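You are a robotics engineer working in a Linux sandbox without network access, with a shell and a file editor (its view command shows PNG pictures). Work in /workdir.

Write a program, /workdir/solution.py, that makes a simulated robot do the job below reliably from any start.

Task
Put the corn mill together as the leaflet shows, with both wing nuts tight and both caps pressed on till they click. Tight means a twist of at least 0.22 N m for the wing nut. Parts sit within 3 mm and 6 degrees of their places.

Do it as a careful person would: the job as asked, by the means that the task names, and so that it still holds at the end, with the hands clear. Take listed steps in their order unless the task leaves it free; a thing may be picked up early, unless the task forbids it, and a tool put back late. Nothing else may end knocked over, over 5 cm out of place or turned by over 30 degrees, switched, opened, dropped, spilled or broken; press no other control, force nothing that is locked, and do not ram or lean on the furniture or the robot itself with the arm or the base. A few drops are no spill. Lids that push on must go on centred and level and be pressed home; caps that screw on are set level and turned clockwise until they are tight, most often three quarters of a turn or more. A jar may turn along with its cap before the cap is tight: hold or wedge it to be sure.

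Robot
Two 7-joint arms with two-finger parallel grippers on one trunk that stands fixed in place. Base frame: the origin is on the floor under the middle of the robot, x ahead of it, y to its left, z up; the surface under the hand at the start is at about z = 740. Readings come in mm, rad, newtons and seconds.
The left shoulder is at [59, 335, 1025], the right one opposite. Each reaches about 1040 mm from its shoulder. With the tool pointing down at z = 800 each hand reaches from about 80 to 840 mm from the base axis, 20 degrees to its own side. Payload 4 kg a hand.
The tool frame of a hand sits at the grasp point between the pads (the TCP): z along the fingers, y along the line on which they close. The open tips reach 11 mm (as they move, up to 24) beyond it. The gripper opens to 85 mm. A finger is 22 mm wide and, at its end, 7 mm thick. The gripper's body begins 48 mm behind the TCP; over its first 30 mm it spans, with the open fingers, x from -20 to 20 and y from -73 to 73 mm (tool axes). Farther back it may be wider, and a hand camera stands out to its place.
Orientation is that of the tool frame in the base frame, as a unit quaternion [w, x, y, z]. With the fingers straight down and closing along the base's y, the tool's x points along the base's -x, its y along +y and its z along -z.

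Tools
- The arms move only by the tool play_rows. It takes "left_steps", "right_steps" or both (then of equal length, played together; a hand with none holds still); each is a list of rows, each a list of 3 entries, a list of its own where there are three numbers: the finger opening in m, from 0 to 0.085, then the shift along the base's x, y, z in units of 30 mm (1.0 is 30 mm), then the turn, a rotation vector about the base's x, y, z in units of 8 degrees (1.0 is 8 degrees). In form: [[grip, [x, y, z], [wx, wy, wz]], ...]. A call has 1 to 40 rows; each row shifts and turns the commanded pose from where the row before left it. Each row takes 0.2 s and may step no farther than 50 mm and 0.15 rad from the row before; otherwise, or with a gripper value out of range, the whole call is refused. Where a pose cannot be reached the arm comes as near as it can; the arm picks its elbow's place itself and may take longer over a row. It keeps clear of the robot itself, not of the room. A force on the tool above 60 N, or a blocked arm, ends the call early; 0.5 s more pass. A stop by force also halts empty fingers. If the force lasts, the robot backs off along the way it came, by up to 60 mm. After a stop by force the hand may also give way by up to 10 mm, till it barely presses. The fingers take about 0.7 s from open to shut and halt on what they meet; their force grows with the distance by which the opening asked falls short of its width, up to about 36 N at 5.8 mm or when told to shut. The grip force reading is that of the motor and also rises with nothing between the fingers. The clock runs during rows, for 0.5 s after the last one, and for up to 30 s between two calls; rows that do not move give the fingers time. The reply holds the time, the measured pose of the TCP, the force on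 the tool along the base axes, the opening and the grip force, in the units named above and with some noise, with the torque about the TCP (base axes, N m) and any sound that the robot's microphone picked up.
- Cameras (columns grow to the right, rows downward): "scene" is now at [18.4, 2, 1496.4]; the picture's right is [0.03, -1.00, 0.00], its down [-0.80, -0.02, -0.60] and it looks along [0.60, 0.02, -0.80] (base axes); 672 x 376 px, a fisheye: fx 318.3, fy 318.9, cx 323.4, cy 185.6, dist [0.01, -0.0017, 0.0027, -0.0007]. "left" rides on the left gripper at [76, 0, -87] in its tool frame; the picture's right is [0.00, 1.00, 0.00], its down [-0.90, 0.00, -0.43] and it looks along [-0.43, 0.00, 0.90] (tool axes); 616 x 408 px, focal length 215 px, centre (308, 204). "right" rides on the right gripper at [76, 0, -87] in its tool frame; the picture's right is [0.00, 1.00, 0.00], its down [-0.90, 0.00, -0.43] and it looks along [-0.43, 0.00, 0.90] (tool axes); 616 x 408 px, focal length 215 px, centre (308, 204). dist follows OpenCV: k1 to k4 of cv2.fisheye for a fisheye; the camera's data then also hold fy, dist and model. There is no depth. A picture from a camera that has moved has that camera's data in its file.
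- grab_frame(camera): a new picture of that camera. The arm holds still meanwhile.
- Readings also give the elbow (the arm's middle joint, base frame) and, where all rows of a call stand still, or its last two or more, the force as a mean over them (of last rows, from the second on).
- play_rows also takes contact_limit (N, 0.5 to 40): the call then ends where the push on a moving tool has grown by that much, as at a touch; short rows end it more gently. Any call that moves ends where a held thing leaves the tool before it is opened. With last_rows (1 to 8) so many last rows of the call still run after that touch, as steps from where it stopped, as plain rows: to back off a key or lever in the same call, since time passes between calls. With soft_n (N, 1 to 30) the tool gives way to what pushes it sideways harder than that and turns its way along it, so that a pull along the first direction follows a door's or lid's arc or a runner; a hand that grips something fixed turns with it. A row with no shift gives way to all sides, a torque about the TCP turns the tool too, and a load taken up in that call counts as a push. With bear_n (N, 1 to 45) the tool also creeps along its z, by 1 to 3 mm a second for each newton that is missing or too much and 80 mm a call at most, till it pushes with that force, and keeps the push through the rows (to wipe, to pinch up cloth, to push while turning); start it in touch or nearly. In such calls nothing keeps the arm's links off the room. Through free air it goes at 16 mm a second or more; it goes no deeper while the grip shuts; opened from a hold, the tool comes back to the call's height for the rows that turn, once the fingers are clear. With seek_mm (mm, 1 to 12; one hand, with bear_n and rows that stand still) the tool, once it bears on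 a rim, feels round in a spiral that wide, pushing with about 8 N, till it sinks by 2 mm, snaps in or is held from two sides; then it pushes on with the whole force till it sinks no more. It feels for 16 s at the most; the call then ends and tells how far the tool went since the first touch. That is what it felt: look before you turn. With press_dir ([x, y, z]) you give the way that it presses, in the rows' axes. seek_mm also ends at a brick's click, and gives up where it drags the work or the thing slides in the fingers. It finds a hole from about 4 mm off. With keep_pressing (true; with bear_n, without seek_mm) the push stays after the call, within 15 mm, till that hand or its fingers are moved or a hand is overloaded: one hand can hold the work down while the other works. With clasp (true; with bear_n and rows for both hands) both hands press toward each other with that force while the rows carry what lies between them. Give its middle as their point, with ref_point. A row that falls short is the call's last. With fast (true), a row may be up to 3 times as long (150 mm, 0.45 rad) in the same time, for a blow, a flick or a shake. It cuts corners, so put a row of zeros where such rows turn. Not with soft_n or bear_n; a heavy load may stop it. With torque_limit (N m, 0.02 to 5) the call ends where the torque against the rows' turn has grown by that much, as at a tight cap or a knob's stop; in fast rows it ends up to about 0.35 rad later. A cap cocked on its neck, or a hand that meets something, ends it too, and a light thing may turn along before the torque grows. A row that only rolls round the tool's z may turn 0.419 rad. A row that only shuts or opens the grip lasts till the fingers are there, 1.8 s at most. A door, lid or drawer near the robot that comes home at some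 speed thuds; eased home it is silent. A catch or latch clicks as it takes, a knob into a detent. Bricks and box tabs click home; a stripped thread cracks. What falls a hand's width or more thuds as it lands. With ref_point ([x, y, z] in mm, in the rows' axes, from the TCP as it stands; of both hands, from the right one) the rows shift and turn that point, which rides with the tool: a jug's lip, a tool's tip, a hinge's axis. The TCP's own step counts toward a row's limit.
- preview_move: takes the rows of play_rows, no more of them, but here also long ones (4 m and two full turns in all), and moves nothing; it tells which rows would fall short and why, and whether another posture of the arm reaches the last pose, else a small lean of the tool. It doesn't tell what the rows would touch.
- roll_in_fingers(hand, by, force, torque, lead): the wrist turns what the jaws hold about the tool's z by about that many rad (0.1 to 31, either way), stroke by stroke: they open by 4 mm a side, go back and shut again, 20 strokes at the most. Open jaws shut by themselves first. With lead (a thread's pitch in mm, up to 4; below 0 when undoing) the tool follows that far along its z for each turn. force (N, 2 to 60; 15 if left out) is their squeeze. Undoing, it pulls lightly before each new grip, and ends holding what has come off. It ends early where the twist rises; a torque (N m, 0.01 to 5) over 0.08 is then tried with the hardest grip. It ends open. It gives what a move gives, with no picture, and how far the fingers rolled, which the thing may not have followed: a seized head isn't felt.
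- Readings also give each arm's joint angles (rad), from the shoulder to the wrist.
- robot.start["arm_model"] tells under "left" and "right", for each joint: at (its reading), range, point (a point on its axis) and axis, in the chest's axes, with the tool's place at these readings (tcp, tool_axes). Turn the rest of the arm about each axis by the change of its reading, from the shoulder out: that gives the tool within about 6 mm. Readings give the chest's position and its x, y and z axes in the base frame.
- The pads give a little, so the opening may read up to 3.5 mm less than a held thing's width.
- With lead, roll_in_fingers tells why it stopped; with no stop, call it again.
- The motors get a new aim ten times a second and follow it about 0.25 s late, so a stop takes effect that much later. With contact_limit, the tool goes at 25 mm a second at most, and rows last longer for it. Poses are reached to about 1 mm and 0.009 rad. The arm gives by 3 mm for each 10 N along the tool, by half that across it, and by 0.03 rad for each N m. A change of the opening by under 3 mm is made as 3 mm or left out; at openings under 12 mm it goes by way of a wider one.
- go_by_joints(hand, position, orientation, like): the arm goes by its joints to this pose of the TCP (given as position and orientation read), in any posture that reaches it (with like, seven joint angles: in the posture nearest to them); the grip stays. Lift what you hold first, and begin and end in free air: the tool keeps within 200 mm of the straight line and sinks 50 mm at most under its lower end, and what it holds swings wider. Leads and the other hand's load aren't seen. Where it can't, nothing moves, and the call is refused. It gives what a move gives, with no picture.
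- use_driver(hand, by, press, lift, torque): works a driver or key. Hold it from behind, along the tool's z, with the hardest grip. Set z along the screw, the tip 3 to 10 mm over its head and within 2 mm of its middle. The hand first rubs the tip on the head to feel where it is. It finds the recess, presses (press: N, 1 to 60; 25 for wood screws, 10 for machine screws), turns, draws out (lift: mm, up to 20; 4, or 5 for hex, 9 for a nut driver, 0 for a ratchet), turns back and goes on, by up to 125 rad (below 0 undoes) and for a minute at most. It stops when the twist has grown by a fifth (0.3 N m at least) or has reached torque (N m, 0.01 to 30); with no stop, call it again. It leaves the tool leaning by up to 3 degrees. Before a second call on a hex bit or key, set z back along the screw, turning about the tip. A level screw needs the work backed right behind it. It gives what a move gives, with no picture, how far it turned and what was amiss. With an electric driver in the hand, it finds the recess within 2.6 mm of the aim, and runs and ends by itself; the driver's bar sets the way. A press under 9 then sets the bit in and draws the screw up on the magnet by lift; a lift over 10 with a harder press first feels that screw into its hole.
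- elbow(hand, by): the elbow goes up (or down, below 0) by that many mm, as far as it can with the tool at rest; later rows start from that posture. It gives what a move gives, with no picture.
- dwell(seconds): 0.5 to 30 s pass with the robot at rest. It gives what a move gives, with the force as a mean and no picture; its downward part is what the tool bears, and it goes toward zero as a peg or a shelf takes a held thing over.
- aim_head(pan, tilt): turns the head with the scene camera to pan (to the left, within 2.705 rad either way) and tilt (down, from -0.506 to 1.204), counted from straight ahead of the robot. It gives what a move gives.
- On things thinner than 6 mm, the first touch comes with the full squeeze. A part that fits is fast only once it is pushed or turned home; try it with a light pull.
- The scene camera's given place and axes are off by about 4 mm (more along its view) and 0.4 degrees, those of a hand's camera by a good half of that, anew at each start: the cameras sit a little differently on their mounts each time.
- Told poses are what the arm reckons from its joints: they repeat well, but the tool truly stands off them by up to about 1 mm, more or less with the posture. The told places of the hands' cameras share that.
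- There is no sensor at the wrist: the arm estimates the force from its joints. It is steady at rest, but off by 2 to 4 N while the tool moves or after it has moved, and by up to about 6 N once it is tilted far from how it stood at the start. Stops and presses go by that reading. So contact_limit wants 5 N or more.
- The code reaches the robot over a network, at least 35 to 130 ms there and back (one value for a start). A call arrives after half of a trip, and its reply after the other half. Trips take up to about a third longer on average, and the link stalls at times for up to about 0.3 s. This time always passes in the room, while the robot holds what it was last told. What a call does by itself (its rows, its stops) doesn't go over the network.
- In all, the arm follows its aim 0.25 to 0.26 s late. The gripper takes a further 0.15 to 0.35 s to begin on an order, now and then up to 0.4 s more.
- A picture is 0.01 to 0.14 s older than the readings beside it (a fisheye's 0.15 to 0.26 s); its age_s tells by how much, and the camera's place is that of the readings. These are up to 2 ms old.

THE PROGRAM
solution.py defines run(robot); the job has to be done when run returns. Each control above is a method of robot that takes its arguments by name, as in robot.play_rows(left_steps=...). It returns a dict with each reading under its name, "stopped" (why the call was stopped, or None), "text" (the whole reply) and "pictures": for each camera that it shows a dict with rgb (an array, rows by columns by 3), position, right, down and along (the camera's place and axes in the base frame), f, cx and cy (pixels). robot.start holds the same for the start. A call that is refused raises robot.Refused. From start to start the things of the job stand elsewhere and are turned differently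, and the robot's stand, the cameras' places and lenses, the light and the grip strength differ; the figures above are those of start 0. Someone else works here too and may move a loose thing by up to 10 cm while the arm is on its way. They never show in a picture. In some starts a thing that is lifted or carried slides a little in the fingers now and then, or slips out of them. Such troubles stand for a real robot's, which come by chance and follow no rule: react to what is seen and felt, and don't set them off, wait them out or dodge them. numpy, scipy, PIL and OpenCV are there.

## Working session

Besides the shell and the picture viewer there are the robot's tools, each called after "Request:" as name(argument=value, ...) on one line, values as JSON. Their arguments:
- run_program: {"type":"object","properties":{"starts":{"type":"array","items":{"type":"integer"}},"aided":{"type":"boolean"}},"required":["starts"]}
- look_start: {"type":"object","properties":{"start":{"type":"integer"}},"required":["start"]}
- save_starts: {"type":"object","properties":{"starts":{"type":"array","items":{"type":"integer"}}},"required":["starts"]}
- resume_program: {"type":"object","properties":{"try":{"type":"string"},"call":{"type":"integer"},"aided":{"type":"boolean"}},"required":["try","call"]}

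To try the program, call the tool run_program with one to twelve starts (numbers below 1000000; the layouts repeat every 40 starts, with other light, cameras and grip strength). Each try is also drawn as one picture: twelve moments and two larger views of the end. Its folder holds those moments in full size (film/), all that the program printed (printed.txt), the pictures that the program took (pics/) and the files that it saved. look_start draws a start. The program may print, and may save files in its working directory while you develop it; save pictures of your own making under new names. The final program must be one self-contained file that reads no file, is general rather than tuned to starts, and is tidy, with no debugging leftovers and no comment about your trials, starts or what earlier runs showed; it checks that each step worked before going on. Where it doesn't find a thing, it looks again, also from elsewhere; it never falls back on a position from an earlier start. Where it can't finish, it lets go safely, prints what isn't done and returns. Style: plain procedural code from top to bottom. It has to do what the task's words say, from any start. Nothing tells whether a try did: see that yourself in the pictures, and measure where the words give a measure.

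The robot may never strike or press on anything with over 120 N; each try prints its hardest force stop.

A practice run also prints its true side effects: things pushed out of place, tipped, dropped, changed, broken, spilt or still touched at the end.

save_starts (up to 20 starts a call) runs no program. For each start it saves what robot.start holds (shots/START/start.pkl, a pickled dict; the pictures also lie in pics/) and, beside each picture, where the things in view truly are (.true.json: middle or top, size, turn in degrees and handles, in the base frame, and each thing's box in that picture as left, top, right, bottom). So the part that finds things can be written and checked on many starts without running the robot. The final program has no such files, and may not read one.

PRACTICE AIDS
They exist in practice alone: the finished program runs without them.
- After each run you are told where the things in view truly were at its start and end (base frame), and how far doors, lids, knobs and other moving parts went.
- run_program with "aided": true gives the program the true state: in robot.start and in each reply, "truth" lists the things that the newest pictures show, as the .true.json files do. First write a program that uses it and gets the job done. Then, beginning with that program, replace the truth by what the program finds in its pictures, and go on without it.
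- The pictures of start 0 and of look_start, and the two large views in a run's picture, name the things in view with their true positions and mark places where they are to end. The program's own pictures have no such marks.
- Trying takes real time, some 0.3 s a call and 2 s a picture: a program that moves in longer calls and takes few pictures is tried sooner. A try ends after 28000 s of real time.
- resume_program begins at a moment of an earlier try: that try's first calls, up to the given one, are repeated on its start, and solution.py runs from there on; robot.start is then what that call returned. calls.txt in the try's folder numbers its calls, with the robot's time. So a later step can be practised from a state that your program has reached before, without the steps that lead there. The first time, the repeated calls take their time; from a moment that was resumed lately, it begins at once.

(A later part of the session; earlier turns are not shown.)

```bash
cd /workdir/dev; cat src/60_pick.py
```

```text
# ---------------------------------------------------------------- choosing a grasp

LEANS = (0, 10, -10, 20, -20, 30, -30, 38, -38)
STEEP_LEANS = (*LEANS, 25, 45, -45, -52, -59, -65)

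# width: between the pads; low: of the finger tips over the part's foot; rim: how far from
# the axis a wall is gripped; yaws: the ways of gripping it (any, if there are none); skew:
# how far off these the pads still meet its hub; swing: how far it may have to be turned
# either way till its square fits; along: how far from its foot a fallen part is gripped,
# with low counted from what it lies on.
Hold = collections.namedtuple('Hold', 'width low rim yaws skew swing along leans', defaults=(0, (), 0, 0, 0, LEANS))
HOLDS = {
    'pan': Hold(3.2, 12, rim=74.5),
    'bed stone': Hold(26, 25.5, swing=50),
    'bush': Hold(22, 13),
    'spindle': Hold(6.9, 113.5, yaws=(0, 90, 180, 270)),
    'runner stone': Hold(55, 25.5, swing=14),
    'worm': Hold(22, 8),
    'hopper': Hold(4.5, 45, rim=50.5),
    'tube': Hold(18, 96),
    'bridge': Hold(32, 0, yaws=(0, 180)),
    'washer': Hold(16, -5, yaws=(0, 180), leans=(0, 10, -10)),
    'wing nut': Hold(16.8, 2, yaws=(0, 180), skew=18),
    'crank': Hold(22, 5, yaws=(0, 180), skew=14, swing=10),
    'black cap': Hold(20.8, 3),
    'grip': Hold(24, 20),
    'blue cap': Hold(14.4, 3),
}
WING_TIPS = Hold(37, 12.2, yaws=(90, 270))
SELF_RIGHTING = ('wing nut', *CAPS)
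FLAT_WASHER = Hold(16, -1, along=1, leans=(0,))
FALLEN_GRIPS = {'wing nut': (37, 16), 'bush': (22, 17), 'worm': (22, 18), 'grip': (24, 28), 'tube': (18, 104),
                'spindle': (6.9, 121), 'black cap': (20.8, 13), 'blue cap': (14.4, 12)}

# yaw: against the part's own; side: picks a bowl's wall, or an edge of the pads; gap: on the way in.
Grasp = collections.namedtuple('Grasp', 'hand hold yaw lean side gap')


def holds_of(kind, frame):
    """The holds that suit a part as it rests, the best first."""
    if is_lying(frame):
        width, along = FALLEN_GRIPS[kind]
        return [Hold(width, 1, yaws=(90, 270), along=along, leans=STEEP_LEANS)]
    if kind == 'washer' and lowest(kind, frame) < MAT + 3.5:
        return [FLAT_WASHER]
    return [HOLDS[kind], WING_TIPS] if kind == 'wing nut' else [HOLDS[kind]]


def floor_of(kind, frame, hold):
    return lowest(kind, frame) if hold.along else frame[2, 3]


def grasp_pose(kind, frame, grasp):
    """The tool's pose for gripping a part that rests at frame."""
    hold, yaw, lean = grasp.hold, heading_of(frame) + grasp.yaw, np.radians(grasp.lean)
    height = hold.low + 6 * np.cos(lean) + 11 * abs(np.sin(lean))
    point = np.r_[apply(frame, (hold.along or height) * UP)[:2], floor_of(kind, frame, hold) + height]
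    aside = [0, grasp.side * hold.rim, 0] if hold.rim else [6 * grasp.side or 3.6 * np.sign(lean), 0, 0]
    return tool_pose(point + apply(pose(yaw=yaw), aside), yaw, grasp.lean) @ pose(z=6 - tip_reach(hold.width))


def grasps_of(job, thing):
    """All ways to grip a part, each with a cost of its own, the cheapest first."""
    kind, frame, ways = thing['kind'], thing['pose'], []
    own = heading_of(frame)
    first = 0 if LOOKS[kind].period or is_lying(frame) else yaw_of(job['mat']) + 90 - own
    for rank, hold in enumerate(holds_of(kind, frame)):
        for hand, yaw, skew in itertools.product(SIDES, hold.yaws or range(0, 360, 15), {-hold.skew, 0, hold.skew}):
            yaw += first + skew
            cost = 3 * rank + 0.4 * (hand != job['at work']) + abs(skew) / 10
            cost += 10 * abs(frame[:3, 2] @ pose(yaw=own + yaw)[:3, 1])
            cost += sum(3 * (abs(wrap(own + yaw - missed, period)) < 40)
                        for missed in thing['misses'] for period in (180, 360))
            for lean, margin in itertools.product(hold.leans, (20, 8)):
                sides = (1, -1) if hold.rim else (0,) if hold.yaws or hold.swing or abs(lean) > 20 else (0, 1, -1)
                more = (lean / 22) ** 2 + 20 / margin + 3 * (kind == 'spindle' and lean < 0)
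                ways += [(cost + more + 2 * abs(side), Grasp(hand, hold, yaw, lean, side, hold.width + margin))
                         for side in sides]
    return sorted(ways)


def leaflet_cloud(job):
    """Points on the slope behind the mat where the leaflet may lean."""
    along, high = np.mgrid[-400:400:20, 0:280:20].reshape(2, -1)
    return apply(job['mat'], np.c_[along, 125 + 0.55 * high, high])


def surroundings(job, thing, place, level):
    """The points of the mat and of the other things that are near a place and over a level."""
    cloud = np.vstack([obstacles(job, thing), apply(job['mat'], MAT_CLOUD)])
    return cloud[(cloud[:, 2] > level) & (length(cloud[:, :2] - place[:2]) < 340)]


def pose_cost(job, hand, tool, lift, gaps, cloud):
    """How awkward it is to come straight down to a pose from lift above it; inf if impossible."""
    arm = job['arms'][hand]
    if hand_depths(tool, gaps[0])[2:].min() < MAT + 4 or not -67 < lean_of(tool) < 47:
        return np.inf
    cost = max(strain(arm, tool), strain(arm, shifted(tool, lift * UP)))
    if cost == np.inf:
        return cost
    room = min(clearance(cloud, shifted(tool, up * UP), gap) for gap in gaps for up in (0, 25, 60))
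    if room < 1.5:
        return np.inf
    return cost + 12 / room + max(0, 20 - clearance(leaflet_cloud(job), tool, max(gaps))) / 6


def spins_of(kind, key):
    """The turns that a key allows (any, if it is 0), with their costs: the crank would have to be swung back."""
    return {spin: 10 + abs(wrap(spin)) / 30 if kind == 'crank' and spin else 0 for spin in range(0, 360, key or 15)}


def seat_cost(job, hand, hold, tool, seat, lift, cloud):
    """Like pose_cost, with room to turn the part to and fro on its seat."""
    tools = [turned(tool, turn * UP, seat[:3, 3]) for turn in {-hold.swing, 0, hold.swing}]
    return max(pose_cost(job, hand, tool, lift, [hold.width, hold.width + 12], cloud) for tool in tools)


def cheapest(plans):
    return min(plans, key=lambda plan: plan[0])


def plan_grasp(job, thing, seat, key, lift):
    """The cost, grasp and end pose of the easiest way to bring a part down from lift over seat."""
    kind, frame = thing['kind'], thing['pose']
    hold = holds_of(kind, frame)[0]
    here, there = (surroundings(job, thing, place[:3, 3], floor_of(kind, place, hold) + max(hold.low - 1, 1))
                   for place in (frame, seat))
    if kind == 'crank':
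        here = np.vstack([here, apply(frame, HULLS[kind][HULLS[kind][:, 2] > 25])])
    ends = [(turned(seat, spin * UP, middle_of(kind, seat)), cost) for spin, cost in spins_of(kind, key).items()]
    best, placing = (np.inf, None, None), {}
    for picking, grasp in grasps_of(job, thing):
        if picking >= best[0]:
            break
        hand, tool = grasp.hand, grasp_pose(kind, frame, grasp)
        picking += pose_cost(job, hand, tool, 60, [grasp.hold.width, grasp.gap], here)
        for end, cost in ends if picking < best[0] else []:
            final = end @ inverse(frame) @ tool
            name = (hand, grasp.hold, grasp.side, round(yaw_of(final) / 3), round(lean_of(final) / 2))
            if name not in placing:
                placing[name] = seat_cost(job, hand, grasp.hold, final, end, lift, there)
            cost += picking + placing[name] + abs(wrap(yaw_of(final) - yaw_of(tool))) / 900
            if cost < best[0]:
                best = (cost, grasp, end)
    note('   plan', kind, best[0], best[1] and best[1]._replace(hold=best[1].hold.width), best[2])  # DBG
    return best


# ---------------------------------------------------------------- picking a part

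def seek_again(job, thing):
    """Looks for a part that is not where it was: round that place, then all over the mat."""
    kind, last, fits = thing['kind'], thing['pose'], []
    if last is not None:
        thing['pose'], thing['last place'] = None, middle_of(kind, last)
    places = [apply(job['mat'], [x, y, 0]) for x in (380, 190, 0, -190, -380) for y in (-150, 40)]
    if thing['last place'] is not None:
        near = np.r_[thing['last place'][:2], MAT]
        places = [near, *sorted(places, key=lambda place: length(place - near))]
    for place in places:
        hand = 'left' if place[1] > job['base']['pose'][1, 3] else 'right'
        views = [view for yaws in ((180, 150, 210), (90, 60, 30), (270, 240, 0))
                 for view in look_at(job, hand, place, 270 + HEIGHTS[kind], yaws)]
        if views:
            fits += find_parts(views, kind, 1, around(place, 175), known_things(job), job['mat'], ROLLS.get(kind))
        note('   seek', kind, place, [view['n'] for view in views], *fits[-1:])  # DBG
        if fits and best_fit(fits)[0] > SURE:
            break
    if not fits:
        raise Trouble(f'the {kind} is not to be found')
    thing['pose'] = best_fit(fits)[1]
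    thing['confirmed'] = last is not None and length((thing['pose'] - last)[:3, 3]) < 4
    if not thing['confirmed']:
        thing['misses'] = []


def sight(job, thing, views):
    """Measures a loose part anew, with two views also how it rests; tells if it is still there."""
    kind, known = thing['kind'], known_things(job, thing)
    lying = is_lying(thing['pose'])
    fit = fit_near(views, kind, thing['pose'], (-4, 0, 4) if LOOKS[kind].period or lying else (0,), known)
    if len(views) > 1:
        fits = [fit_askew(views, kind, fit, known)]
        if lying or fits[0][0] < SURE:
            rolls = (0, *ROLLS.get(kind, ()))
            score, frame = fit_resting(views, kind, middle_of(kind, fit[1]), known, job['mat'], rolls)
            fits.append((score - 0.1, frame))
        fit = best_fit(fits)
    matches = [match([view], kind, fit[1], known) for view in views]
    note('   sight', kind, [view['n'] for view in views], round(fit[0], 2), np.array(matches), fit[1], (fit[1] - thing['pose'])[:3, 3])  # DBG
    if fit[0] < (FAIR if len(views) > 1 else 0.7 * FAIR) or matches[-1] < 0.3 * matches[0]:
        return thing['confirmed']
    thing['pose'] = fit[1]
    return True


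def side_look(job, hand, tool, gap, offsets):
    """A free pose higher up than the given one, and to its side by one of the offsets."""
    arm, cloud = job['arms'][hand], obstacles(job)
    tools = [within_reach(arm, shifted(tool, up * UP + offset * tool[:3, 1]))
             for up in (60, 100, 140, 180) for offset in offsets]
    costs = [min(strain(arm, trial), 50) + trial[2, 3] / 30
             + max(0, 25 - clearance(cloud, trial, gap, job['loads'][hand])) ** 2 / 5 for trial in tools]
    return tools[np.argmin(costs)]


def is_holding(job, hand, hold):
    return hold.width - 2.5 < gap_now(job, hand) < hold.width + 3


def approach(job, thing, grasp, hover):
    """Brings the hand over a part, looking at it on the way; tells if it rests as was planned for."""
    kind, hand, planned, views = thing['kind'], grasp.hand, thing['pose'], []
    offset = 75 + HEIGHTS[kind] / 2 * (not is_lying(planned))
    for _ in range(2):
        tool = shifted(grasp_pose(kind, thing['pose'], grasp), hover * UP)
        if not views:
            travel(job, hand, side_look(job, hand, tool, grasp.gap, (offset, -offset)), grasp.gap)
        elif not travel(job, hand, tool, grasp.gap):
            thing['misses'].append(yaw_of(tool))
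            return False
        views.append(photograph(job, hand))
        if not sight(job, thing, views):
            seek_again(job, thing)
            return False
    return length(turn_between(planned, thing['pose'])) < 12


def gripped_pose(job, thing, view):
    """Where a part is once the pads have shut on it and set it square."""
    kind, frame, tool = thing['kind'], thing['pose'], view['tool']
    axis, closing = frame[:3, 2], tool[:3, 1]
    square = np.degrees(np.cross(axis, unit(axis - (axis @ closing) * closing)))
    frame = turned(frame, square, apply(tool, [0, 0, 18]))
    frame = refine_resting([view], kind, frame, known_things(job, thing), 1.7)
    if kind == 'spindle':
        frame = turned(frame, wrap(yaw_of(tool) - heading_of(frame), 90) * UP, apply(frame, 121 * UP))
    return frame


def pick(job, thing, grasp):
    """Takes a part; tells if it has it, or if that has to be tried again."""
    kind, hand, hold = thing['kind'], grasp.hand, grasp.hold
    use_hand(job, hand)
    hover = min(np.ptp(apply(thing['pose'], HULLS[kind])[:, 2]) - hold.low + 14, 58)
    if not approach(job, thing, grasp, hover):
        return False
    tool = grasp_pose(kind, thing['pose'], grasp)
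    move(job, hand, shifted(tool, hover * UP))
    if descend(job, hand, tool):
        rise(job, hand, 1.5)
    if tool_now(job, hand)[2, 3] < tool[2, 3] + 4:
        set_grip(job, hand, 0.0)
    thing['confirmed'] = False
    if not is_holding(job, hand, hold):
        note('   missed', kind, gap_now(job, hand), tool_now(job, hand)[:3, 3] - tool[:3, 3], photograph(job, hand)['n'])  # DBG
        thing['misses'].append(yaw_of(tool))
        set_grip(job, hand, max(grasp.gap, gap_now(job, hand)))
        rise(job, hand, hover)
        if len(thing['misses']) == 2:
            seek_again(job, thing)
        return False
    view = photograph(job, hand)
    frame = gripped_pose(job, thing, view)
    note('   gripped', kind, view['n'], gap_now(job, hand), 'moved', (frame - thing['pose'])[:3, 3], 'held', (inverse(view['tool']) @ frame)[:3, 3], round(match([view], kind, frame), 2))  # DBG
    thing['hold'], thing['held'], thing['taken from'] = hold, inverse(view['tool']) @ frame, frame
    job['loads'][hand] = thing
    rise(job, hand, 40, 8)
    if not is_holding(job, hand, hold):
        lose_load(job, hand)
    return True


def let_go(job, hand, back):
    """Opens the fingers a little and draws the hand straight up by back."""
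    thing, job['loads'][hand] = job['loads'][hand], None
    set_grip(job, hand, thing['hold'].width + 12)
    rise(job, hand, back)


def set_down(job, hand, goal):
    """Sets the held part down at a pose on the mat."""
    thing = job['loads'][hand]
    if not travel(job, hand, shifted(goal @ inverse(thing['held']), 40 * UP)):
        raise Trouble(f"the {thing['kind']} cannot be set down")
    follow_load(job, hand, photograph(job, hand))
    descend(job, hand, shifted(goal @ inverse(thing['held']), -1.5 * UP))
    if thing['kind'] not in SMALL and thing['pose'][2, 3] > goal[2, 3] + 3:
        bear(job, hand, 8, seek_mm=4)
    let_go(job, hand, 50)
    thing['pose'] = goal


def free_spots(job, kind):
    """Three places on the mat with room for a part, far from other things and near the mill."""
    known, cloud = known_things(job), np.vstack([obstacles(job), apply(job['mat'], MAT_CLOUD)])[::3]
    costs = {}
    for x, y in itertools.product(range(-400, 401, 20), range(-180, 61, 20)):
        place = apply(job['mat'], [x, y, 0])
        room = (length((cloud - place)[:, :2]) - 0.4 * (cloud[:, 2] - MAT)).min() - RADII[kind]
        room = min(room, length(place - job['base']['pose'][:3, 3]) - RADII['pan'] - RADII[kind] - 20)
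        if room > 8 + HEIGHTS[kind] / 3 and not is_taken(place, known):
            costs[tuple(place)] = np.hypot(x, y + 120) / 15 - min(room, 30 + HEIGHTS[kind] / 3)
    spots = []
    for place in map(np.array, sorted(costs, key=costs.get)):
        if all(length(place - spot) > 110 for spot in spots):
            spots.append(place)
    return spots[:3]


def better_rests(kind, frame):
    """The rolls, best first, at which a part can be put down, each with its key for spins."""
    if kind not in ('spindle', 'washer'):
        yield 0, 0
    if is_lying(frame):
        if kind in SELF_RIGHTING:
            yield 25, 0
        yield 90, 180
        yield roll_of(frame), 180


def plan_turning(job, thing, goal, key):
    """Like plan_grasp; a part that stands on its head can be tipped over toward any side."""
    frame, plans = thing['pose'], []
    for turn in range(0, 360, 30 if frame[2, 2] < -0.95 and goal[2, 2] < 0.5 else 360):
        thing['pose'] = frame @ pose(yaw=turn)
        plans.append((*plan_grasp(job, thing, goal, key, 50), thing['pose']))
    *plan, thing['pose'] = cheapest(plans)
    return plan


def lay_out(job, thing):
    """Stands a part in the open, or lays it so that it can be stood up next; tells if there is a way to."""
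    kind = thing['kind']
    for (roll, key), spot in itertools.product(better_rests(kind, thing['pose']), free_spots(job, kind)):
        _, grasp, goal = plan_turning(job, thing, resting(kind, spot, MAT, roll), key)
        if grasp:
            if pick(job, thing, grasp):
                set_down(job, grasp.hand, goal)
                thing['misses'] = []
                if not is_lying(goal):
                    thing['pose'] = pose(*spot, heading_of(goal))
            return True
    return False


def loose_near(job, place, reach):
    """The loose parts that come within reach of a place, the nearest first."""
    loose = [thing for thing in job['things'] if not thing['fitted'] and thing['pose'] is not None]
    depths = [depth_within(place, thing['kind'], thing['pose']) for thing in loose]
    return [loose[i] for i in np.argsort(depths)[::-1] if depths[i] > -reach]


def rearrange(job, thing):
    """Makes a part easier to take by laying it out, or else one of its neighbours."""
    others = [other for other in loose_near(job, middle_of(thing['kind'], thing['pose']), 110) if other is not thing]
    if not any(lay_out(job, mover) for mover in [thing, *others]):
        raise Trouble(f"no hand can bring the {thing['kind']} to its place")


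def clear_round_mill(job):
    """Lays out the parts that stand where the pan is to go, or too near for the fingers."""
    for _ in range(5):
        middle = job['base']['pose'][:3, 3]
        near = [thing for thing in loose_near(job, middle, RADII['pan'] + 18) if thing['kind'] in SMALL]
        if not any(lay_out(job, thing) for thing in near + loose_near(job, middle, RADII['pan'] + 5)):
            return
```

```bash
cd /workdir/dev; cat src/70_fit_on.py
```

```text
# ---------------------------------------------------------------- fitting a part

# on: the part that guides it; x: where along that part; mouth and seat: heights over the
# base's foot at which its foot meets the guide and ends; key: between turns that fit.
Step = collections.namedtuple('Step', 'kind on x mouth seat key')
STEPS = [
    Step('pan', 'base', 0, 24, 16, 0),
    Step('bed stone', 'base', 0, 32, 24, 0),
    Step('bush', 'bed stone', 0, 62, 50, 0),
    Step('spindle', 'bush', 0, 70, 48, 90),
    Step('runner stone', 'spindle', 0, 168, 48, 90),
    Step('worm', 'spindle', 0, 192, 88, 0),
    Step('hopper', 'runner stone', 0, 86, 72, 0),
    Step('tube', 'base', -POST_X, 165, 16, 0),
    Step('tube', 'base', POST_X, 165, 16, 0),
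    Step('bridge', 'spindle', 0, 192, 138, 180),
    Step('bush', 'spindle', 0, 192, 136, 0),
    Step('washer', 'base', -POST_X, 165, 148.5, 0),
    Step('washer', 'base', POST_X, 165, 148.5, 0),
    Step('wing nut', 'base', -POST_X, 165, 157.2, 0),
    Step('wing nut', 'base', POST_X, 165, 157.2, 0),
    Step('crank', 'spindle', 0, 192, 160, 90),
    Step('black cap', 'spindle', 0, 192, 182, 0),
    Step('grip', 'crank', PIN_X, 236, 182, 0),
    Step('blue cap', 'crank', PIN_X, 236, 226, 0),
]


def fitted_things(job, *kinds):
    return [thing for thing in job['things'] if thing['fitted'] and thing['kind'] in kinds]


def guide_of(job, step):
    return min(fitted_things(job, step.on), key=lambda thing: thing['pose'][2, 3])


def on_loose_spindle(job, step):
    """Till its upper bush is in, the spindle can lean."""
    return step.on == 'spindle' and len(fitted_things(job, 'bush')) < 2


def seat_pose(job, step, height):
    """The upright pose on the guide at a height over the base's foot.

    A part meets a leaning spindle at its tip, and then draws it upright.
    """
    guide, base = guide_of(job, step)['pose'] @ pose(step.x), job['base']['pose']
    place = apply(guide, (base[2, 3] + height - guide[2, 3]) * UP)
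    if on_loose_spindle(job, step):
        share = np.interp(step.mouth - height, (17, 22), (1, 0))
        place = share * apply(guide, HEIGHTS['spindle'] * UP) + (1 - share) * base[:3, 3]
    turn = wrap(yaw_of(guide) - yaw_of(base), 90) if step.on == 'spindle' and HOLDS[step.kind].swing else 0
    return pose(*place[:2], base[2, 3] + height, yaw_of(base) + turn)


def hover_height(job, step):
    """The height over the base's foot at which the part is clear of all that is under it."""
    mill = [apply(thing['pose'], HULLS[thing['kind']]) for thing in fitted_things(job, *LOOKS)]
    seat = seat_pose(job, step, step.mouth)
    cloud = apply(inverse(seat), np.vstack(mill))
    cloud = cloud[(cloud[:, 2] > 0) & (length(cloud[:, :2]) < RADII[step.kind] + 6)]
    under = [point[2] for point in cloud if depth_within(point, step.kind, np.eye(4)) > -6]
    return step.mouth + max(under, default=0) + 20


def carry_along(things, before, after):
    for thing in things:
        thing['pose'] = after @ inverse(before) @ thing['pose']


def measure_group(job, things, views, slack, followers=()):
    """Fits things that move as one, the first of them setting the axes, and moves followers along."""
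    (kind, frame), *riders = [(thing['kind'], thing['pose']) for thing in things]
    fitted = refine(views, kind, frame, slack, known_things(job, *things), frame, riders=riders)
    note('   measured', kind, views[-1]['n'], apply(fitted, [PIN_X * (kind == 'crank'), 0, HEIGHTS[kind]]) - apply(frame, [PIN_X * (kind == 'crank'), 0, HEIGHTS[kind]]), fitted if kind == 'base' else inverse(job['base']['pose']) @ fitted, round(match(views, kind, fitted, known_things(job, *things)), 2))  # DBG
    carry_along(followers or things, frame, fitted)


def measure_base(job, views):
    measure_group(job, fitted_things(job, 'base', 'bridge'), views, [1, 1, 0, 0, 0, 0.3], fitted_things(job, *LOOKS))


def find_lean(job):
    """Looks at the loose spindle with an empty hand, and measures how it leans in its lower bush."""
    spindle, pivot = things_of(job, 'spindle')[0], 10
    views = look_round(job, apply(spindle['pose'], 115 * UP), 230)
    measure_base(job, views)
    upright = pose(*job['base']['pose'][:2, 3], spindle['pose'][2, 3], yaw_of(spindle['pose']))
    line = np.arange(-0.25, 0.25, 0.004)
    slopes, scores = np.array(list(itertools.product(line, line, [0]))), 0
    for view in views:
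        edges = visible_edges(view, 'spindle', upright, known_things(job, spindle))
        scores += edge_scores(view, edges, upright, slopes[:, None] * (edges[:, 2:3] - pivot), 0.8)
    spindle['pose'] = turned(upright, np.degrees(np.cross(UP, slopes[scores.argmax()])), apply(upright, pivot * UP))
    note('   lean', [view['n'] for view in views], slopes[scores.argmax()][:2] * 133, match(views, 'spindle', spindle['pose'], known_things(job, spindle)), match(views, 'spindle', upright, known_things(job, spindle)))  # DBG


def crank_group(job):
    return fitted_things(job, 'crank', 'grip', 'blue cap')


def measure_crank(job, views):
    measure_group(job, crank_group(job), views, [0.5, 0.5, 0.3, 0.7, 0.5, 1.5])


def find_crank(job):
    """Looks at the crank with an empty hand, and measures how it is turned."""
    group = crank_group(job)
    views = look_round(job, apply(group[0]['pose'], [26, 0, 25]), 260)
    measure_base(job, views)
    frame = group[0]['pose']
    level = pose(*job['base']['pose'][:2, 3], frame[2, 3], yaw_of(frame))
    carry_along(group, frame, search(views, 'crank', level, 0, 1, range(-60, 61, 2), known_things(job, *group)))
    measure_crank(job, views)


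def measure_mill(job, step, views):
    """Measures the mill, then the part of it that guides the next one."""
    guide = guide_of(job, step)
    measure_base(job, views)
    if step.on == 'crank':
        measure_crank(job, views)
    elif step.on == 'spindle':
        if not on_loose_spindle(job, step):
            measure_group(job, [guide], views, [0.1, 0.1, 0, 0.3, 0.3, 3])
    elif step.on != 'base':
        measure_group(job, [guide], views, [0.7, 0.7, 0, 0, 0, 0])
    elif step.x:
        post = guide['pose'] @ pose(step.x)
        frame = refine(views, 'post', post, [0.5, 0.5, 0, 0, 0, 0], known_things(job, guide), reaches=(2, 1.5, 1.5))
        note('   post', (frame - post)[:2, 3], round(match(views, 'post', frame, known_things(job, guide)), 2))  # DBG
        carry_along(fitted_things(job, *LOOKS), post, frame)


def mill_has_moved(job, hand, views):
    """If the views do not show the base in its place, looks for it from higher up."""
    frame, others = job['base']['pose'], known_things(job, job['base'])
    if match(views, 'base', refine_resting(views, 'base', frame, others, 1), others) > 0.2:
        return False
    views = [view for yaws in ((180, 150, 210), (90, 60, 30)) for view in look_at(job, hand, frame[:3, 3], 520, yaws)]
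    found = search(views, 'base', frame, 120, 4, range(-40, 41, 2), blur=1.6)
    found = refine_resting(views, 'base', found, [])
    note('   mill moved?', found, (found - frame)[:2, 3], match(views, 'base', found), match(views, 'base', frame))  # DBG
    if match(views, 'base', found) > match(views, 'base', frame) + 0.1:
        carry_along(fitted_things(job, *LOOKS), frame, found)
    return True


def follow_load(job, hand, view):
    """Checks that the part is still in the fingers, and if it has slid down between them."""
    thing = job['loads'][hand]
    if not is_holding(job, hand, thing['hold']):
        lose_load(job, hand)
    kind, views, others = thing['kind'], [dict(view, load=[])], known_things(job)
    stayed, slid = (search(views, kind, view['tool'] @ thing['held'], 0, 1, others=others, lifts=lifts, blur=0.5)
                    for lifts in (np.arange(-1, 1.1, 0.5), np.arange(-12, 6.1, 0.5)))
    gain = match(views, kind, slid, others) - match(views, kind, stayed, others)
    note('   load', view['n'], 'slide', (slid - view['tool'] @ thing['held'])[2, 3], 'gain', round(gain, 2), 'SLID' * int(gain > 0.17))  # DBG
    if gain > 0.17:
        thing['held'] = inverse(view['tool']) @ slid
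    thing['pose'] = view['tool'] @ thing['held']


def load_pose(job, hand):
    return tool_now(job, hand) @ job['loads'][hand]['held']


def load_height(job, hand):
    return load_pose(job, hand)[2, 3] - job['base']['pose'][2, 3]


def tool_for(job, hand, step, spin, height):
    """The tool's pose that has the held part on its guide at a height."""
    return seat_pose(job, step, height) @ pose(yaw=spin) @ inverse(job['loads'][hand]['held'])


def easiest_spin(job, hand, step):
    """The held part's turn against its seat that suits the hand best."""
    thing, seat = job['loads'][hand], seat_pose(job, step, step.seat)
    cloud = surroundings(job, thing, seat[:3, 3], seat[2, 3] + max(thing['hold'].low, 1))
    lift, costs = hover_height(job, step) - step.seat, spins_of(step.kind, step.key or 5)
    for spin in costs:
        tool = tool_for(job, hand, step, spin, step.seat)
        costs[spin] += seat_cost(job, hand, thing['hold'], tool, seat, lift, cloud)
        costs[spin] += abs(wrap(yaw_of(tool) - yaw_of(tool_now(job, hand)))) / 900
    if min(costs.values()) == np.inf:
        raise Trouble(f'the {step.kind} sits badly in the fingers')
    return min(costs, key=costs.get)


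def bring_over(job, hand, step):
    """Brings the part over its place and measures both; returns its turn against the seat's own."""
    for checked in (False, True):
        spin = easiest_spin(job, hand, step)
        tool, views = tool_for(job, hand, step, spin, hover_height(job, step)), []
        if step.on == 'crank':
            travel(job, hand, side_look(job, hand, tool, gap_now(job, hand), (75, -75)))
            views.append(photograph(job, hand))
        if not travel(job, hand, tool):
            raise Trouble('the hand did not get over the mill')
        views.append(photograph(job, hand))
        follow_load(job, hand, views[-1])
        if checked or not mill_has_moved(job, hand, views):
            measure_mill(job, step, views)
            return spin


def end_height(step):
    """A washer is let go early, since the finger tips stand out under it."""
    return step.seat + 7 * (step.kind == 'washer')


def is_down(job, hand, step):
    """A part that sinks past its seat has gone down beside its guide."""
    off = length((load_pose(job, hand) - seat_pose(job, step, step.seat))[:2, 3])
    return step.seat - 7 < load_height(job, hand) < end_height(step) + 3 and off < 4.5


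def lower(job, hand, step, spin, keep_aside=0):
    """Lowers the part along its guide till it bears on something, coming back to the guide's axis."""
    end = end_height(step)
    least = end - (9 if step.on == 'crank' else 5)
    for _ in range(4):
        start = load_height(job, hand)
        aside = (job['aims'][hand] - tool_for(job, hand, step, spin, start))[:3, 3] * [1, 1, 0]
        heights = np.r_[np.arange(start - 3, end + 4, -3), np.arange(min(start - 1, end + 4), least, -1), least]
        path = [shifted(tool_for(job, hand, step, spin, height), aside * share)
                for height, share in zip(heights, np.linspace(1, keep_aside, len(heights)))]
        stopped = play(job, hand, rows_along([job['aims'][hand], *path], job['grip'][hand]), contact_limit=9)
        note('   lower', step.seat, '->', round(load_height(job, hand), 1), (load_pose(job, hand) - seat_pose(job, step, load_height(job, hand)))[:2, 3])  # DBG
        if not stopped or is_down(job, hand, step) or load_height(job, hand) > start - 1.5:
            return


def peck(job, hand, step, spin):
    """Tries places round the aim, lifting between them, so that the crank is not dragged along."""
    for radius, angles in ((1.2, range(0, 360, 90)), (2.2, range(22, 360, 45))):
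        for angle in angles:
            rise(job, hand, 4)
            move(job, hand, shifted(tool_for(job, hand, step, spin, step.mouth + 4), radius * pose(yaw=angle)[:3, 0]))
            lower(job, hand, step, spin, keep_aside=1)
            if is_down(job, hand, step):
                return


def twist(job, hand, swing):
    """Turns the held part to and fro under a light push till its square drops in."""
    height, start = load_height(job, hand), yaw_of(job['aims'][hand])
    for end in np.repeat([swing, -swing, 0], 2):
        aim, middle = job['aims'][hand], load_pose(job, hand)[:3, 3]
        turn = wrap(start + end - yaw_of(aim))
        if abs(turn) > 2 and load_height(job, hand) > height - 4:
            turns = np.linspace(0, turn, min(int(abs(turn) / 2) + 2, 41))
            path = [turned(aim, part * UP, middle) for part in turns]
            bear(job, hand, 8, rows_along(path, job['grip'][hand]), torque_limit=0.3)
    return wrap(yaw_of(job['aims'][hand]) - start)


def work_down(job, hand, step, spin):
    """Takes the part down its guide, feeling its way where it catches; tells if it got to its seat."""
    move(job, hand, tool_for(job, hand, step, spin, hover_height(job, step) - 14))
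    catches, swing = 0, HOLDS[step.kind].swing
    while catches < 2:
        height = load_height(job, hand)
        lower(job, hand, step, spin)
        follow_load(job, hand, photograph(job, hand))
        if not is_down(job, hand, step) and step.kind == 'blue cap':
            peck(job, hand, step, spin)
        if not is_down(job, hand, step) and swing:
            spin += twist(job, hand, min(swing * (1 + 2 * catches), 50))
        if not is_down(job, hand, step):
            bear(job, hand, 10, seek_mm=4)
            note('   sought', round(load_height(job, hand), 1), (load_pose(job, hand) - seat_pose(job, step, load_height(job, hand)))[:2, 3])  # DBG
        if is_down(job, hand, step):
            return True
        catches += load_height(job, hand) > height - 3
    return False


def set_true(job, hand, step):
    """Brings a part that can still shift on its seat back to the mill's axis, and square with the base."""
    frame, base = load_pose(job, hand), job['base']['pose']
    turn = wrap(yaw_of(base) - yaw_of(frame), step.key) if step.key else 0
    shift = (base - frame)[:3, 3] * [1, 1, 0] * (step.kind != 'crank')
    note('   true', shift[:2], turn)  # DBG
    if abs(turn) > 1.5 or length(shift) > 1.5:
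        rise(job, hand, 2)
        glide(job, hand, shifted(turned(job['aims'][hand], turn * UP, frame[:3, 3]), shift), 6, contact_limit=15)
        descend(job, hand, shifted(job['aims'][hand], -2 * UP))


def slide_on(job, hand, step):
    """Threads the held part on its guide and takes it down to its seat; a fixed guide is tried twice."""
    for _ in range(1 if step.on == 'crank' or on_loose_spindle(job, step) else 2):
        if work_down(job, hand, step, bring_over(job, hand, step)):
            if step.kind in ('runner stone', 'worm', 'hopper', 'crank'):
                set_true(job, hand, step)
            return
        rise(job, hand, hover_height(job, step) - load_height(job, hand), 6)
    raise Trouble(f'the {step.kind} does not go down')


def is_on_seat(job, hand, step, thing):
    """Measures the mill with its new part; if that does not show from above, looks from the sides."""
    over = job['aims'][hand]
    for offsets in ((), (80,), (-80,)):
        if offsets:
            travel(job, hand, side_look(job, hand, over, gap_now(job, hand), offsets))
        views, others = [photograph(job, hand)], known_things(job, thing)
        measure_mill(job, step, views)
        if step.kind != 'bridge':
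            lean = 1.0 * (step.kind == 'spindle')
            measure_group(job, [thing], views, [0.7, 0.7, 0, lean, lean, 2 * bool(LOOKS[step.kind].period)])
        frame = search(views, step.kind, thing['pose'], 1, 1, others=others, lifts=range(-2, 3), blur=0.5)
        note('   home', views[0]['n'], likeness(views, step.kind, frame, others))  # DBG
        if likeness(views, step.kind, frame, others) > 0.35:
            return True
    return False


def leave_on_seat(job, hand, step):
    """Lets the part go and sees that it is home."""
    thing, guide = job['loads'][hand], guide_of(job, step)
    frame = pose(*seat_pose(job, step, step.seat)[:3, 3], yaw_of(thing['pose']))
    if step.on == 'crank':
        frame[:3, :3] = guide['pose'][:3, :3]
    if on_loose_spindle(job, step):
        driver = frame if step.kind == 'runner stone' else guide['pose']
        guide['pose'] = pose(*frame[:2, 3], guide['pose'][2, 3], yaw_of(driver))
    let_go(job, hand, 25)
    thing['pose'], thing['fitted'] = frame, True
    if not is_on_seat(job, hand, step, thing):
        thing.update({'pose': None, 'fitted': False, 'last place': frame[:3, 3]})
        raise Trouble(f'the {step.kind} is not on its seat')
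```

```bash
cd /workdir/dev; cat src/80_fasten.py src/90_job.py; cat dbg.py; cat t_main.py; cat build.py; cat ed.py
```

```text
# ---------------------------------------------------------------- nuts, crank and caps

NUT_HOME, NUT_STROKES = 149.6, 11
FORK_GAP, WING_GAP, WEIGHT_GAP = 19.5, 44.0, 33.5
STROKE = 194.0


def easiest_slant(job, point):
    """The hand and the least outward lean, as a rotation vector, that can roll over point."""
    for lean, hand in itertools.product(range(0, 22, 2), hands_in_turn(job)):
        arm = job['arms'][hand]
        outward = unit((point - arm['shoulder']) * [1, 1, 0])
        slant = lean * np.cross(outward, UP)
        yaw = np.degrees(np.arctan2(outward[1], outward[0])) + 180
        if strain(arm, turned(tool_pose(point + 25 * UP, yaw), slant, point)) < 1.5:
            return hand, slant, yaw
    raise Trouble('no hand reaches over the mill')


def roll(job, hand, by, sink=0.0, **options):
    """Rolls the tool round its own axis, clockwise from above if by is over 0."""
    start = job['aims'][hand]
    shares = np.linspace(0, 1, int(abs(by) / 6.6) + 2)
    path = [shifted(start @ pose(yaw=by * share), -sink * share * UP) for share in shares]
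    return play(job, hand, rows_along(path, job['grip'][hand]), **options)


def twist_reading(job, hand):
    play(job, hand, still_rows(job['grip'][hand], 3))
    return job['reply'][hand + '_torque'][2]


def tighten(job, hand):
    """Tells the twist that the nut has borne: the torque in the grip less that out of it."""
    set_grip(job, hand, FORK_GAP + 10)
    free = twist_reading(job, hand)
    set_grip(job, hand, 0.0)
    for _ in range(8):
        loaded = twist_reading(job, hand)
        note('      twist', round(loaded - free, 2), gap_now(job, hand))  # DBG
        if loaded - free > 0.36:
            break
        roll(job, hand, 1.5)
    else:
        loaded = twist_reading(job, hand)
    set_grip(job, hand, FORK_GAP + 10)
    return loaded - twist_reading(job, hand)


def measure_nut(job, hand, nut):
    """Measures a nut's turn and height on its post; tells its height over the base's foot."""
    views, others = [photograph(job, hand)], known_things(job, nut)
    home = pose(*nut['pose'][:2, 3], job['base']['pose'][2, 3] + NUT_HOME)
    nut['pose'] = search(views, 'wing nut', home, 0, 1, range(0, 180, 4), others, np.arange(-1, 9.6, 0.5), 0.5)
    note('   nut', views[0]['n'], nut['pose'], round(match(views, 'wing nut', nut['pose'], others), 2))  # DBG
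    return nut['pose'][2, 3] - job['base']['pose'][2, 3]


def screw_down(job, nut):
    """Drives a nut by its wings, half a turn at a time, with the fingers as a loose fork."""
    hand, slant, middle = easiest_slant(job, apply(nut['pose'], 13 * UP))
    use_hand(job, hand)
    yaw = middle + wrap(yaw_of(nut['pose']) - middle, 180)
    fork = tool_pose(apply(nut['pose'], (27 + 0.35 * length(slant)) * UP), yaw)
    fork = turned(fork, slant, apply(nut['pose'], 13 * UP))
    travel(job, hand, shifted(fork, 22 * UP), WING_GAP)
    move(job, hand, fork, 4, contact_limit=9)
    left = yaw - middle + STROKE / 2
    for stroke in range(30):
        set_grip(job, hand, FORK_GAP)
        before, height = job['aims'][hand], nut['pose'][2, 3]
        if roll(job, hand, left, torque_limit=0.38):
            twist = tighten(job, hand)
            note('   TWIST', twist)  # DBG
            if twist > 0.28:
                set_grip(job, hand, WING_GAP)
                home = measure_nut(job, hand, nut) < NUT_HOME + 2.5 or stroke >= NUT_STROKES
                rise(job, hand, 35)
                if home:
                    return
                raise Trouble('a wing nut binds before it is down')
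            left -= (-turn_between(before, job['aims'][hand])[2] + 20) % 360 - 20
            if left > 3:
                continue
        else:
            left = 0
        set_grip(job, hand, WING_GAP)
        roll(job, hand, -STROKE)
        left += STROKE
        measure_nut(job, hand, nut)
        move(job, hand, shifted(job['aims'][hand], (nut['pose'][2, 3] - height) * UP))
    rise(job, hand, 35)
    raise Trouble('a wing nut does not get tight')


def swing_plan(job, turn):
    """The hand, and its poses, for leading the crank's counterweight through a turn."""
    crank = crank_group(job)[0]
    frame, hold = crank['pose'], Hold(WEIGHT_GAP, 24.5)
    places = [apply(frame @ pose(yaw=part), [WEIGHT_X, 0, 0]) for part in np.linspace(0, turn, int(abs(turn) / 2) + 3)]
    cloud, plans = surroundings(job, crank, frame[:3, 3], frame[2, 3] + hold.low), []
    for hand, half, skew, lean in itertools.product(SIDES, (0, 180), (0, 20, -20), LEANS):
        grasp = Grasp(hand, hold, yaw_of(frame) + turn / 2 + half + skew, lean, 0, 0)
        tools = [grasp_pose('crank', pose(*place), grasp) for place in places]
        cost = max(pose_cost(job, hand, tool, 25, [WEIGHT_GAP], cloud) for tool in (tools[0], tools[-1]))
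        plans.append((cost + (lean / 22) ** 2 + abs(skew) / 5, hand, tools))
    return cheapest(plans)


def swing_crank(job):
    """Turns the crank to where the leaflet has it, with the fingers loose about its counterweight."""
    for _ in range(4):
        find_crank(job)
        frame = crank_group(job)[0]['pose']
        turn = np.clip(wrap(yaw_of(job['base']['pose']) - yaw_of(frame)), -95, 95)
        note('   swing', turn)  # DBG
        if abs(turn) < 3:
            return
        cost, hand, tools = swing_plan(job, turn + 1.5 * np.sign(turn))
        if cost == np.inf:
            return
        use_hand(job, hand)
        if travel(job, hand, shifted(tools[0], 25 * UP), WEIGHT_GAP + 14) and not descend(job, hand, tools[0]):
            set_grip(job, hand, WEIGHT_GAP)
            play(job, hand, rows_along(tools, WEIGHT_GAP), contact_limit=20)
            set_grip(job, hand, WEIGHT_GAP + 14)
            weight = apply(tool_now(job, hand) @ inverse(tools[0]) @ frame, [WEIGHT_X, 0, 0])
            x, y, _ = apply(inverse(frame), weight) / WEIGHT_X
            carry_along(crank_group(job), frame, turned(frame, np.degrees(np.arctan2(y, x)) * UP, frame[:3, 3]))
        rise(job, hand, 55)


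def clicks(job):
    """How many catches have been heard to take, less those heard to let go."""
    return sum(sound in ('snap', 'click') for sound in job['sounds']) - job['sounds'].count('pop')


def press_cap(job, cap, most=45):
    """Presses on a cap with the shut fingers, harder and harder till it clicks; tells the force."""
    top = apply(cap['pose'], (HEIGHTS[cap['kind']] + 2) * UP)
    hand, slant, yaw = easiest_slant(job, top)
    use_hand(job, hand)
    yaw += np.clip(wrap(yaw_of(job['aims'][hand]) - yaw), -90, 90)
    tool = turned(tool_pose(top + tip_reach(0) * UP, yaw), slant, top)
    travel(job, hand, shifted(tool, 12 * UP))
    set_grip(job, hand, 0.0)
    heard = len(job['sounds'])
    move(job, hand, shifted(tool, -6 * UP), 2, contact_limit=8)
    for force in range(10, most + 1, 5):
        bear(job, hand, force, still_rows(0, 6))
        note('   pressed', force, (tool_now(job, hand) - tool)[:3, 3])  # DBG
        if {'snap', 'click'} & set(job['sounds'][heard:]):
            break
    rise(job, hand, 25, 3)
    set_grip(job, hand, 60.0)
    return force


def snap_on(job, cap):
    """Presses a cap home; a push on the crank's pin may lever the cap on its hub loose again."""
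    caps = fitted_things(job, *CAPS)
    cap['force'] = press_cap(job, cap, 15 if clicks(job) >= len(caps) else 45)
    for other in caps:
        if other is not cap and 'pop' in job['sounds']:
            press_cap(job, other, min(other['force'] + 5, 45))
    if clicks(job) < len(caps):
        raise Trouble(f"the {cap['kind']} does not click")


# ---------------------------------------------------------------- the job

def plan_fitting(job, thing, step):
    """The cost and grasp for bringing a part to its seat; a small one has to stand for that."""
    if is_lying(thing['pose']) and thing['kind'] in SMALL:
        return np.inf, None
    seat = seat_pose(job, step, step.seat)
    return plan_grasp(job, thing, seat, step.key, hover_height(job, step) - step.seat)[:2]


def fetch(job, step):
    """Picks up a loose part for the step; tells with which hand."""
    loose = [thing for thing in things_of(job, step.kind) if not thing['fitted']]
    for _ in range(8):
        if all(thing['pose'] is None for thing in loose):
            seek_again(job, loose[0])
        plans = [(*plan_fitting(job, thing, step), thing) for thing in loose if thing['pose'] is not None]
        _, grasp, thing = cheapest(plans)
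        if grasp is None:
            rearrange(job, thing)
        elif pick(job, thing, grasp):
            return grasp.hand
    raise Trouble(f'the {step.kind} could not be picked up')


def put_back(job, hand):
    """Sets the held part down: a small one in the open, else where it was taken from."""
    thing = job['loads'][hand]
    kind, goals = thing['kind'], [thing['taken from']]
    if kind in SMALL and not is_lying(goals[0]):
        goals = [pose(*spot, yaw) for spot in free_spots(job, kind) for yaw in range(0, 360, 30)] or goals
    costs = [seat_cost(job, hand, thing['hold'], goal @ inverse(thing['held']), goal, 40,
                       surroundings(job, thing, goal[:3, 3], MAT + 1)) for goal in goals]
    set_down(job, hand, goals[np.argmin(costs)] if min(costs) < np.inf else thing['taken from'])


def empty_hands(job):
    for hand in SIDES:
        if job['loads'][hand]:
            put_back(job, hand)


def place_part(job, step):
    """Brings the step's part to its seat, with new tries after a mishap."""
    for tries_left in (4, 3, 2, 1, 0):
        try:
            empty_hands(job)
            if step.kind == 'pan':
                clear_round_mill(job)
            elif step.on == 'crank':
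                find_crank(job)
            elif on_loose_spindle(job, step):
                find_lean(job)
            hand = fetch(job, step)
            thing = job['loads'][hand]
            checkpoint(job, step)  # DBG
            slide_on(job, hand, step)
            leave_on_seat(job, hand, step)
            return hand, thing
        except Trouble as trouble:
            note('TROUBLE', trouble, photograph(job, job['at work'])['n'])  # DBG
            if not tries_left:
                raise
            print(f'Trying again: {trouble}.')


def do_step(job, step):
    checkpoint(job, step)  # DBG
    if step.kind == CAPS[0]:
        job['sounds'] = []
    hand, thing = place_part(job, step)
    if step.kind == 'wing nut':
        screw_down(job, thing)
    elif step.kind in CAPS:
        snap_on(job, thing)
    else:
        rise(job, hand, max(hover_height(job, step) - step.seat - 25, 10), 25)
    if step.kind in ('crank', 'blue cap'):
        swing_crank(job)


def clear_hands(job):
    """Sets down what is still held and takes both hands away from the work."""
    try:
        empty_hands(job)
        for hand in SIDES:
            if job['arms'][hand]['rest'] is not None:
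                park(job, hand)
    except (Trouble, job['robot'].Refused) as trouble:
        print(f'The hands are not clear: {trouble}.')


def run(robot):
    job, done = new_job(robot), 0
    try:
        survey(job)
        for step in STEPS:
            do_step(job, step)
            done += 1
        print('The mill is together, both wing nuts are tight and both caps have clicked.')
    except (Trouble, robot.Refused) as trouble:
        print(f"Stopped: {trouble}. Not done: {', '.join(step.kind for step in STEPS[done:])}.")
    clear_hands(job)


np.set_printoptions(precision=2, suppress=True, linewidth=200, legacy='1.25')
DBG = {'n': 0, 'calls': 0, 'last': {}, 't': 0}
KNOWN = ('t:', 'left_', 'right_', 'chest', 'head pan', 'left joints', 'right joints', 'stops so far', 'hardest press')


import copyreg
copyreg.pickle(Hold, lambda hold: (tuple, (list(hold),)))


def tilt_of(frame):
    return np.degrees(np.arccos(np.clip(frame[2, 2], -1, 1)))


def note(*a):
    def f(x):
        if isinstance(x, np.ndarray) and x.shape == (4, 4):
            return '<%.1f %.1f %.1f yaw %.1f tilt %.1f>' % (*x[:3, 3], heading_of(x), tilt_of(x))
        if isinstance(x, (float, np.floating)):
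            return '%.4g' % x
        if isinstance(x, tuple):
            return '(' + ' '.join(map(f, x)) + ')'
        return ' '.join(str(x).split()) if isinstance(x, np.ndarray) else str(x)
    with open('log.txt', 'a') as o:
        o.write(' '.join(map(f, a)) + '\n')


def spy(robot):
    class Spy:
        start = robot.start
        Refused = robot.Refused
        def __getattr__(self, name):
            def call(**k):
                r = getattr(robot, name)(**k)
                DBG['calls'] += 1
                DBG['last'] = r
                DBG['t'] = r.get('t', DBG['t'])
                return r
            return call
    return Spy()


def trace(job, control, arguments):
    r = job['reply']
    hand = arguments.get('hand') or ('left' if 'left_steps' in arguments or arguments.get('camera') == 'left' else 'right')
    options = {k: v for k, v in arguments.items() if not k.endswith('_steps') and k not in ('hand', 'camera', 'by')}
    with open('arm.txt', 'a') as o:
        o.write('%d %s %s %s %s\n' % (DBG['calls'], control, hand, ' '.join(map(str, r[hand + '_joint angles'])), ' '.join('%.0f' % v for v in (r[hand + '_elbow'] if job['mat'] is None else apply(inverse(job['mat']), r[hand + '_elbow'])))))
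    extra = [l for l in r['text'].split('\n') if l and not l.startswith(KNOWN) and (control != 'grab_frame' or 'heard' in l)]
    if options or extra or r['stopped']:
        note('    #%d' % DBG['calls'], r['t'], hand[0], ' '.join('%s=%s' % (k[:4], v) for k, v in options.items() if k not in ('press_dir', 'ref_point')), np.array(r[hand + '_position']), 'yaw %.1f' % yaw_of(tool_now(job, hand)), 'F', np.array(r[hand + '_force']), 'Tz', r[hand + '_torque'][2], 'gap', r[hand + '_finger_gap'], '|', ' / '.join(extra)[:300])


def keep(job, hand, picture, view):
    DBG['n'] += 1
    view['n'] = DBG['n']
    p = dict(picture, rgb=cv2.imencode('.png', picture['rgb'])[1])
    pickle.dump(dict(picture=p, hand=hand, tool=view['tool'], gap=view['gap'], mount=job['mounts'].get(hand, np.eye(4)), truth=DBG['last'].get('truth'), call=DBG['calls'],
                     things=[dict(t) for t in job['things']]), open('v%03d.pkl' % DBG['n'], 'wb'))


def checkpoint(job, step):
    i = STEPS.index(step)
    tag = '%d%s' % (i, 'h' if any(job['loads'].values()) else '')
    note('== step', tag, step.kind, 'call', DBG['calls'], 't', DBG['t'])
    pickle.dump(({k: v for k, v in job.items() if k not in ('robot', 'reply')}, i, DBG['calls'], DBG['n']), open('ck%s.pkl' % tag, 'wb'))
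def run(robot):
    import traceback, base64
    robot = spy(robot); job = new_job(robot); first = 0
    try:
        if STATE:
            state, first, DBG['calls'], DBG['n'] = pickle.loads(base64.b64decode(STATE)); job.update(state)
            for t in job['things']:
                if 'hold' in t: t['hold'] = Hold(*t['hold'])
        else:
            survey(job)
        for step in STEPS[first:LAST + 1]:
            do_step(job, step)
        if LAST + 1 < len(STEPS): checkpoint(job, STEPS[LAST + 1])
        else:
            look_at(job, 'right', job['base']['pose'][:3, 3] + 170 * UP, 230, (180, 150), (55, 50, 45, 40))
            clear_hands(job)
            print('END')
    except Exception:
        note(traceback.format_exc()); print(traceback.format_exc()[-100:])
# build.py final | build.py [last=N] [from=RUN:TAG] [extra.py ...]
import sys,glob,base64,pickle
src=''.join(open(f).read() for f in sorted(glob.glob('/workdir/dev/src/*.py')))
opt=dict(a.split('=') for a in sys.argv[1:] if '=' in a);extra=[a for a in sys.argv[1:] if a.endswith('.py')] or ['/workdir/dev/t_main.py']
if sys.argv[1:]==['final']:
    src=''.join(l for l in src.splitlines(True) if not l.rstrip().endswith('# DBG'))
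else:
    state=None
    if 'from' in opt:
        r,t=opt['from'].split(':');d=glob.glob(f'/workdir/runs/{r}')[0];raw=open(f'{d}/ck{t}.pkl','rb').read();state=base64.b64encode(raw);print('resume',d.split('/')[-1],'call',pickle.loads(raw)[2])
    src+=open('/workdir/dev/dbg.py').read()+f'\n\nSTATE={state!r}\nLAST={opt.get("last",99)}\n'+''.join('\n\n'+open(f).read() for f in extra)
compile(src,'s','exec');open('/workdir/solution.py','w').write(src);print(src.count('\n'),'lines')
def sub(f,a,b,n=1):
    p='/workdir/dev/'+(f if '.' in f else __import__('glob').glob(f'src/{f}*',root_dir='/workdir/dev')[0]);s=open(p).read()
    assert s.count(a)>=1,(f,a[:60]);assert n==0 or s.count(a)==n,(f,a[:60],s.count(a));open(p,'w').write(s.replace(a,b))
def fn(name,new):
    import glob,re
    for p in glob.glob('/workdir/dev/src/*.py'):
        s=open(p).read();m=re.search(r'^def %s\(.*?(?=^\n\n\S|\Z)'%name,s,re.S|re.M)
        if m:
            new=new.strip('\n')
            open(p,'w').write(s[:m.start()]+new+'\n'+s[m.end():] if new else s[:m.start()-2]+s[m.end():]);return
    raise KeyError(name)
```

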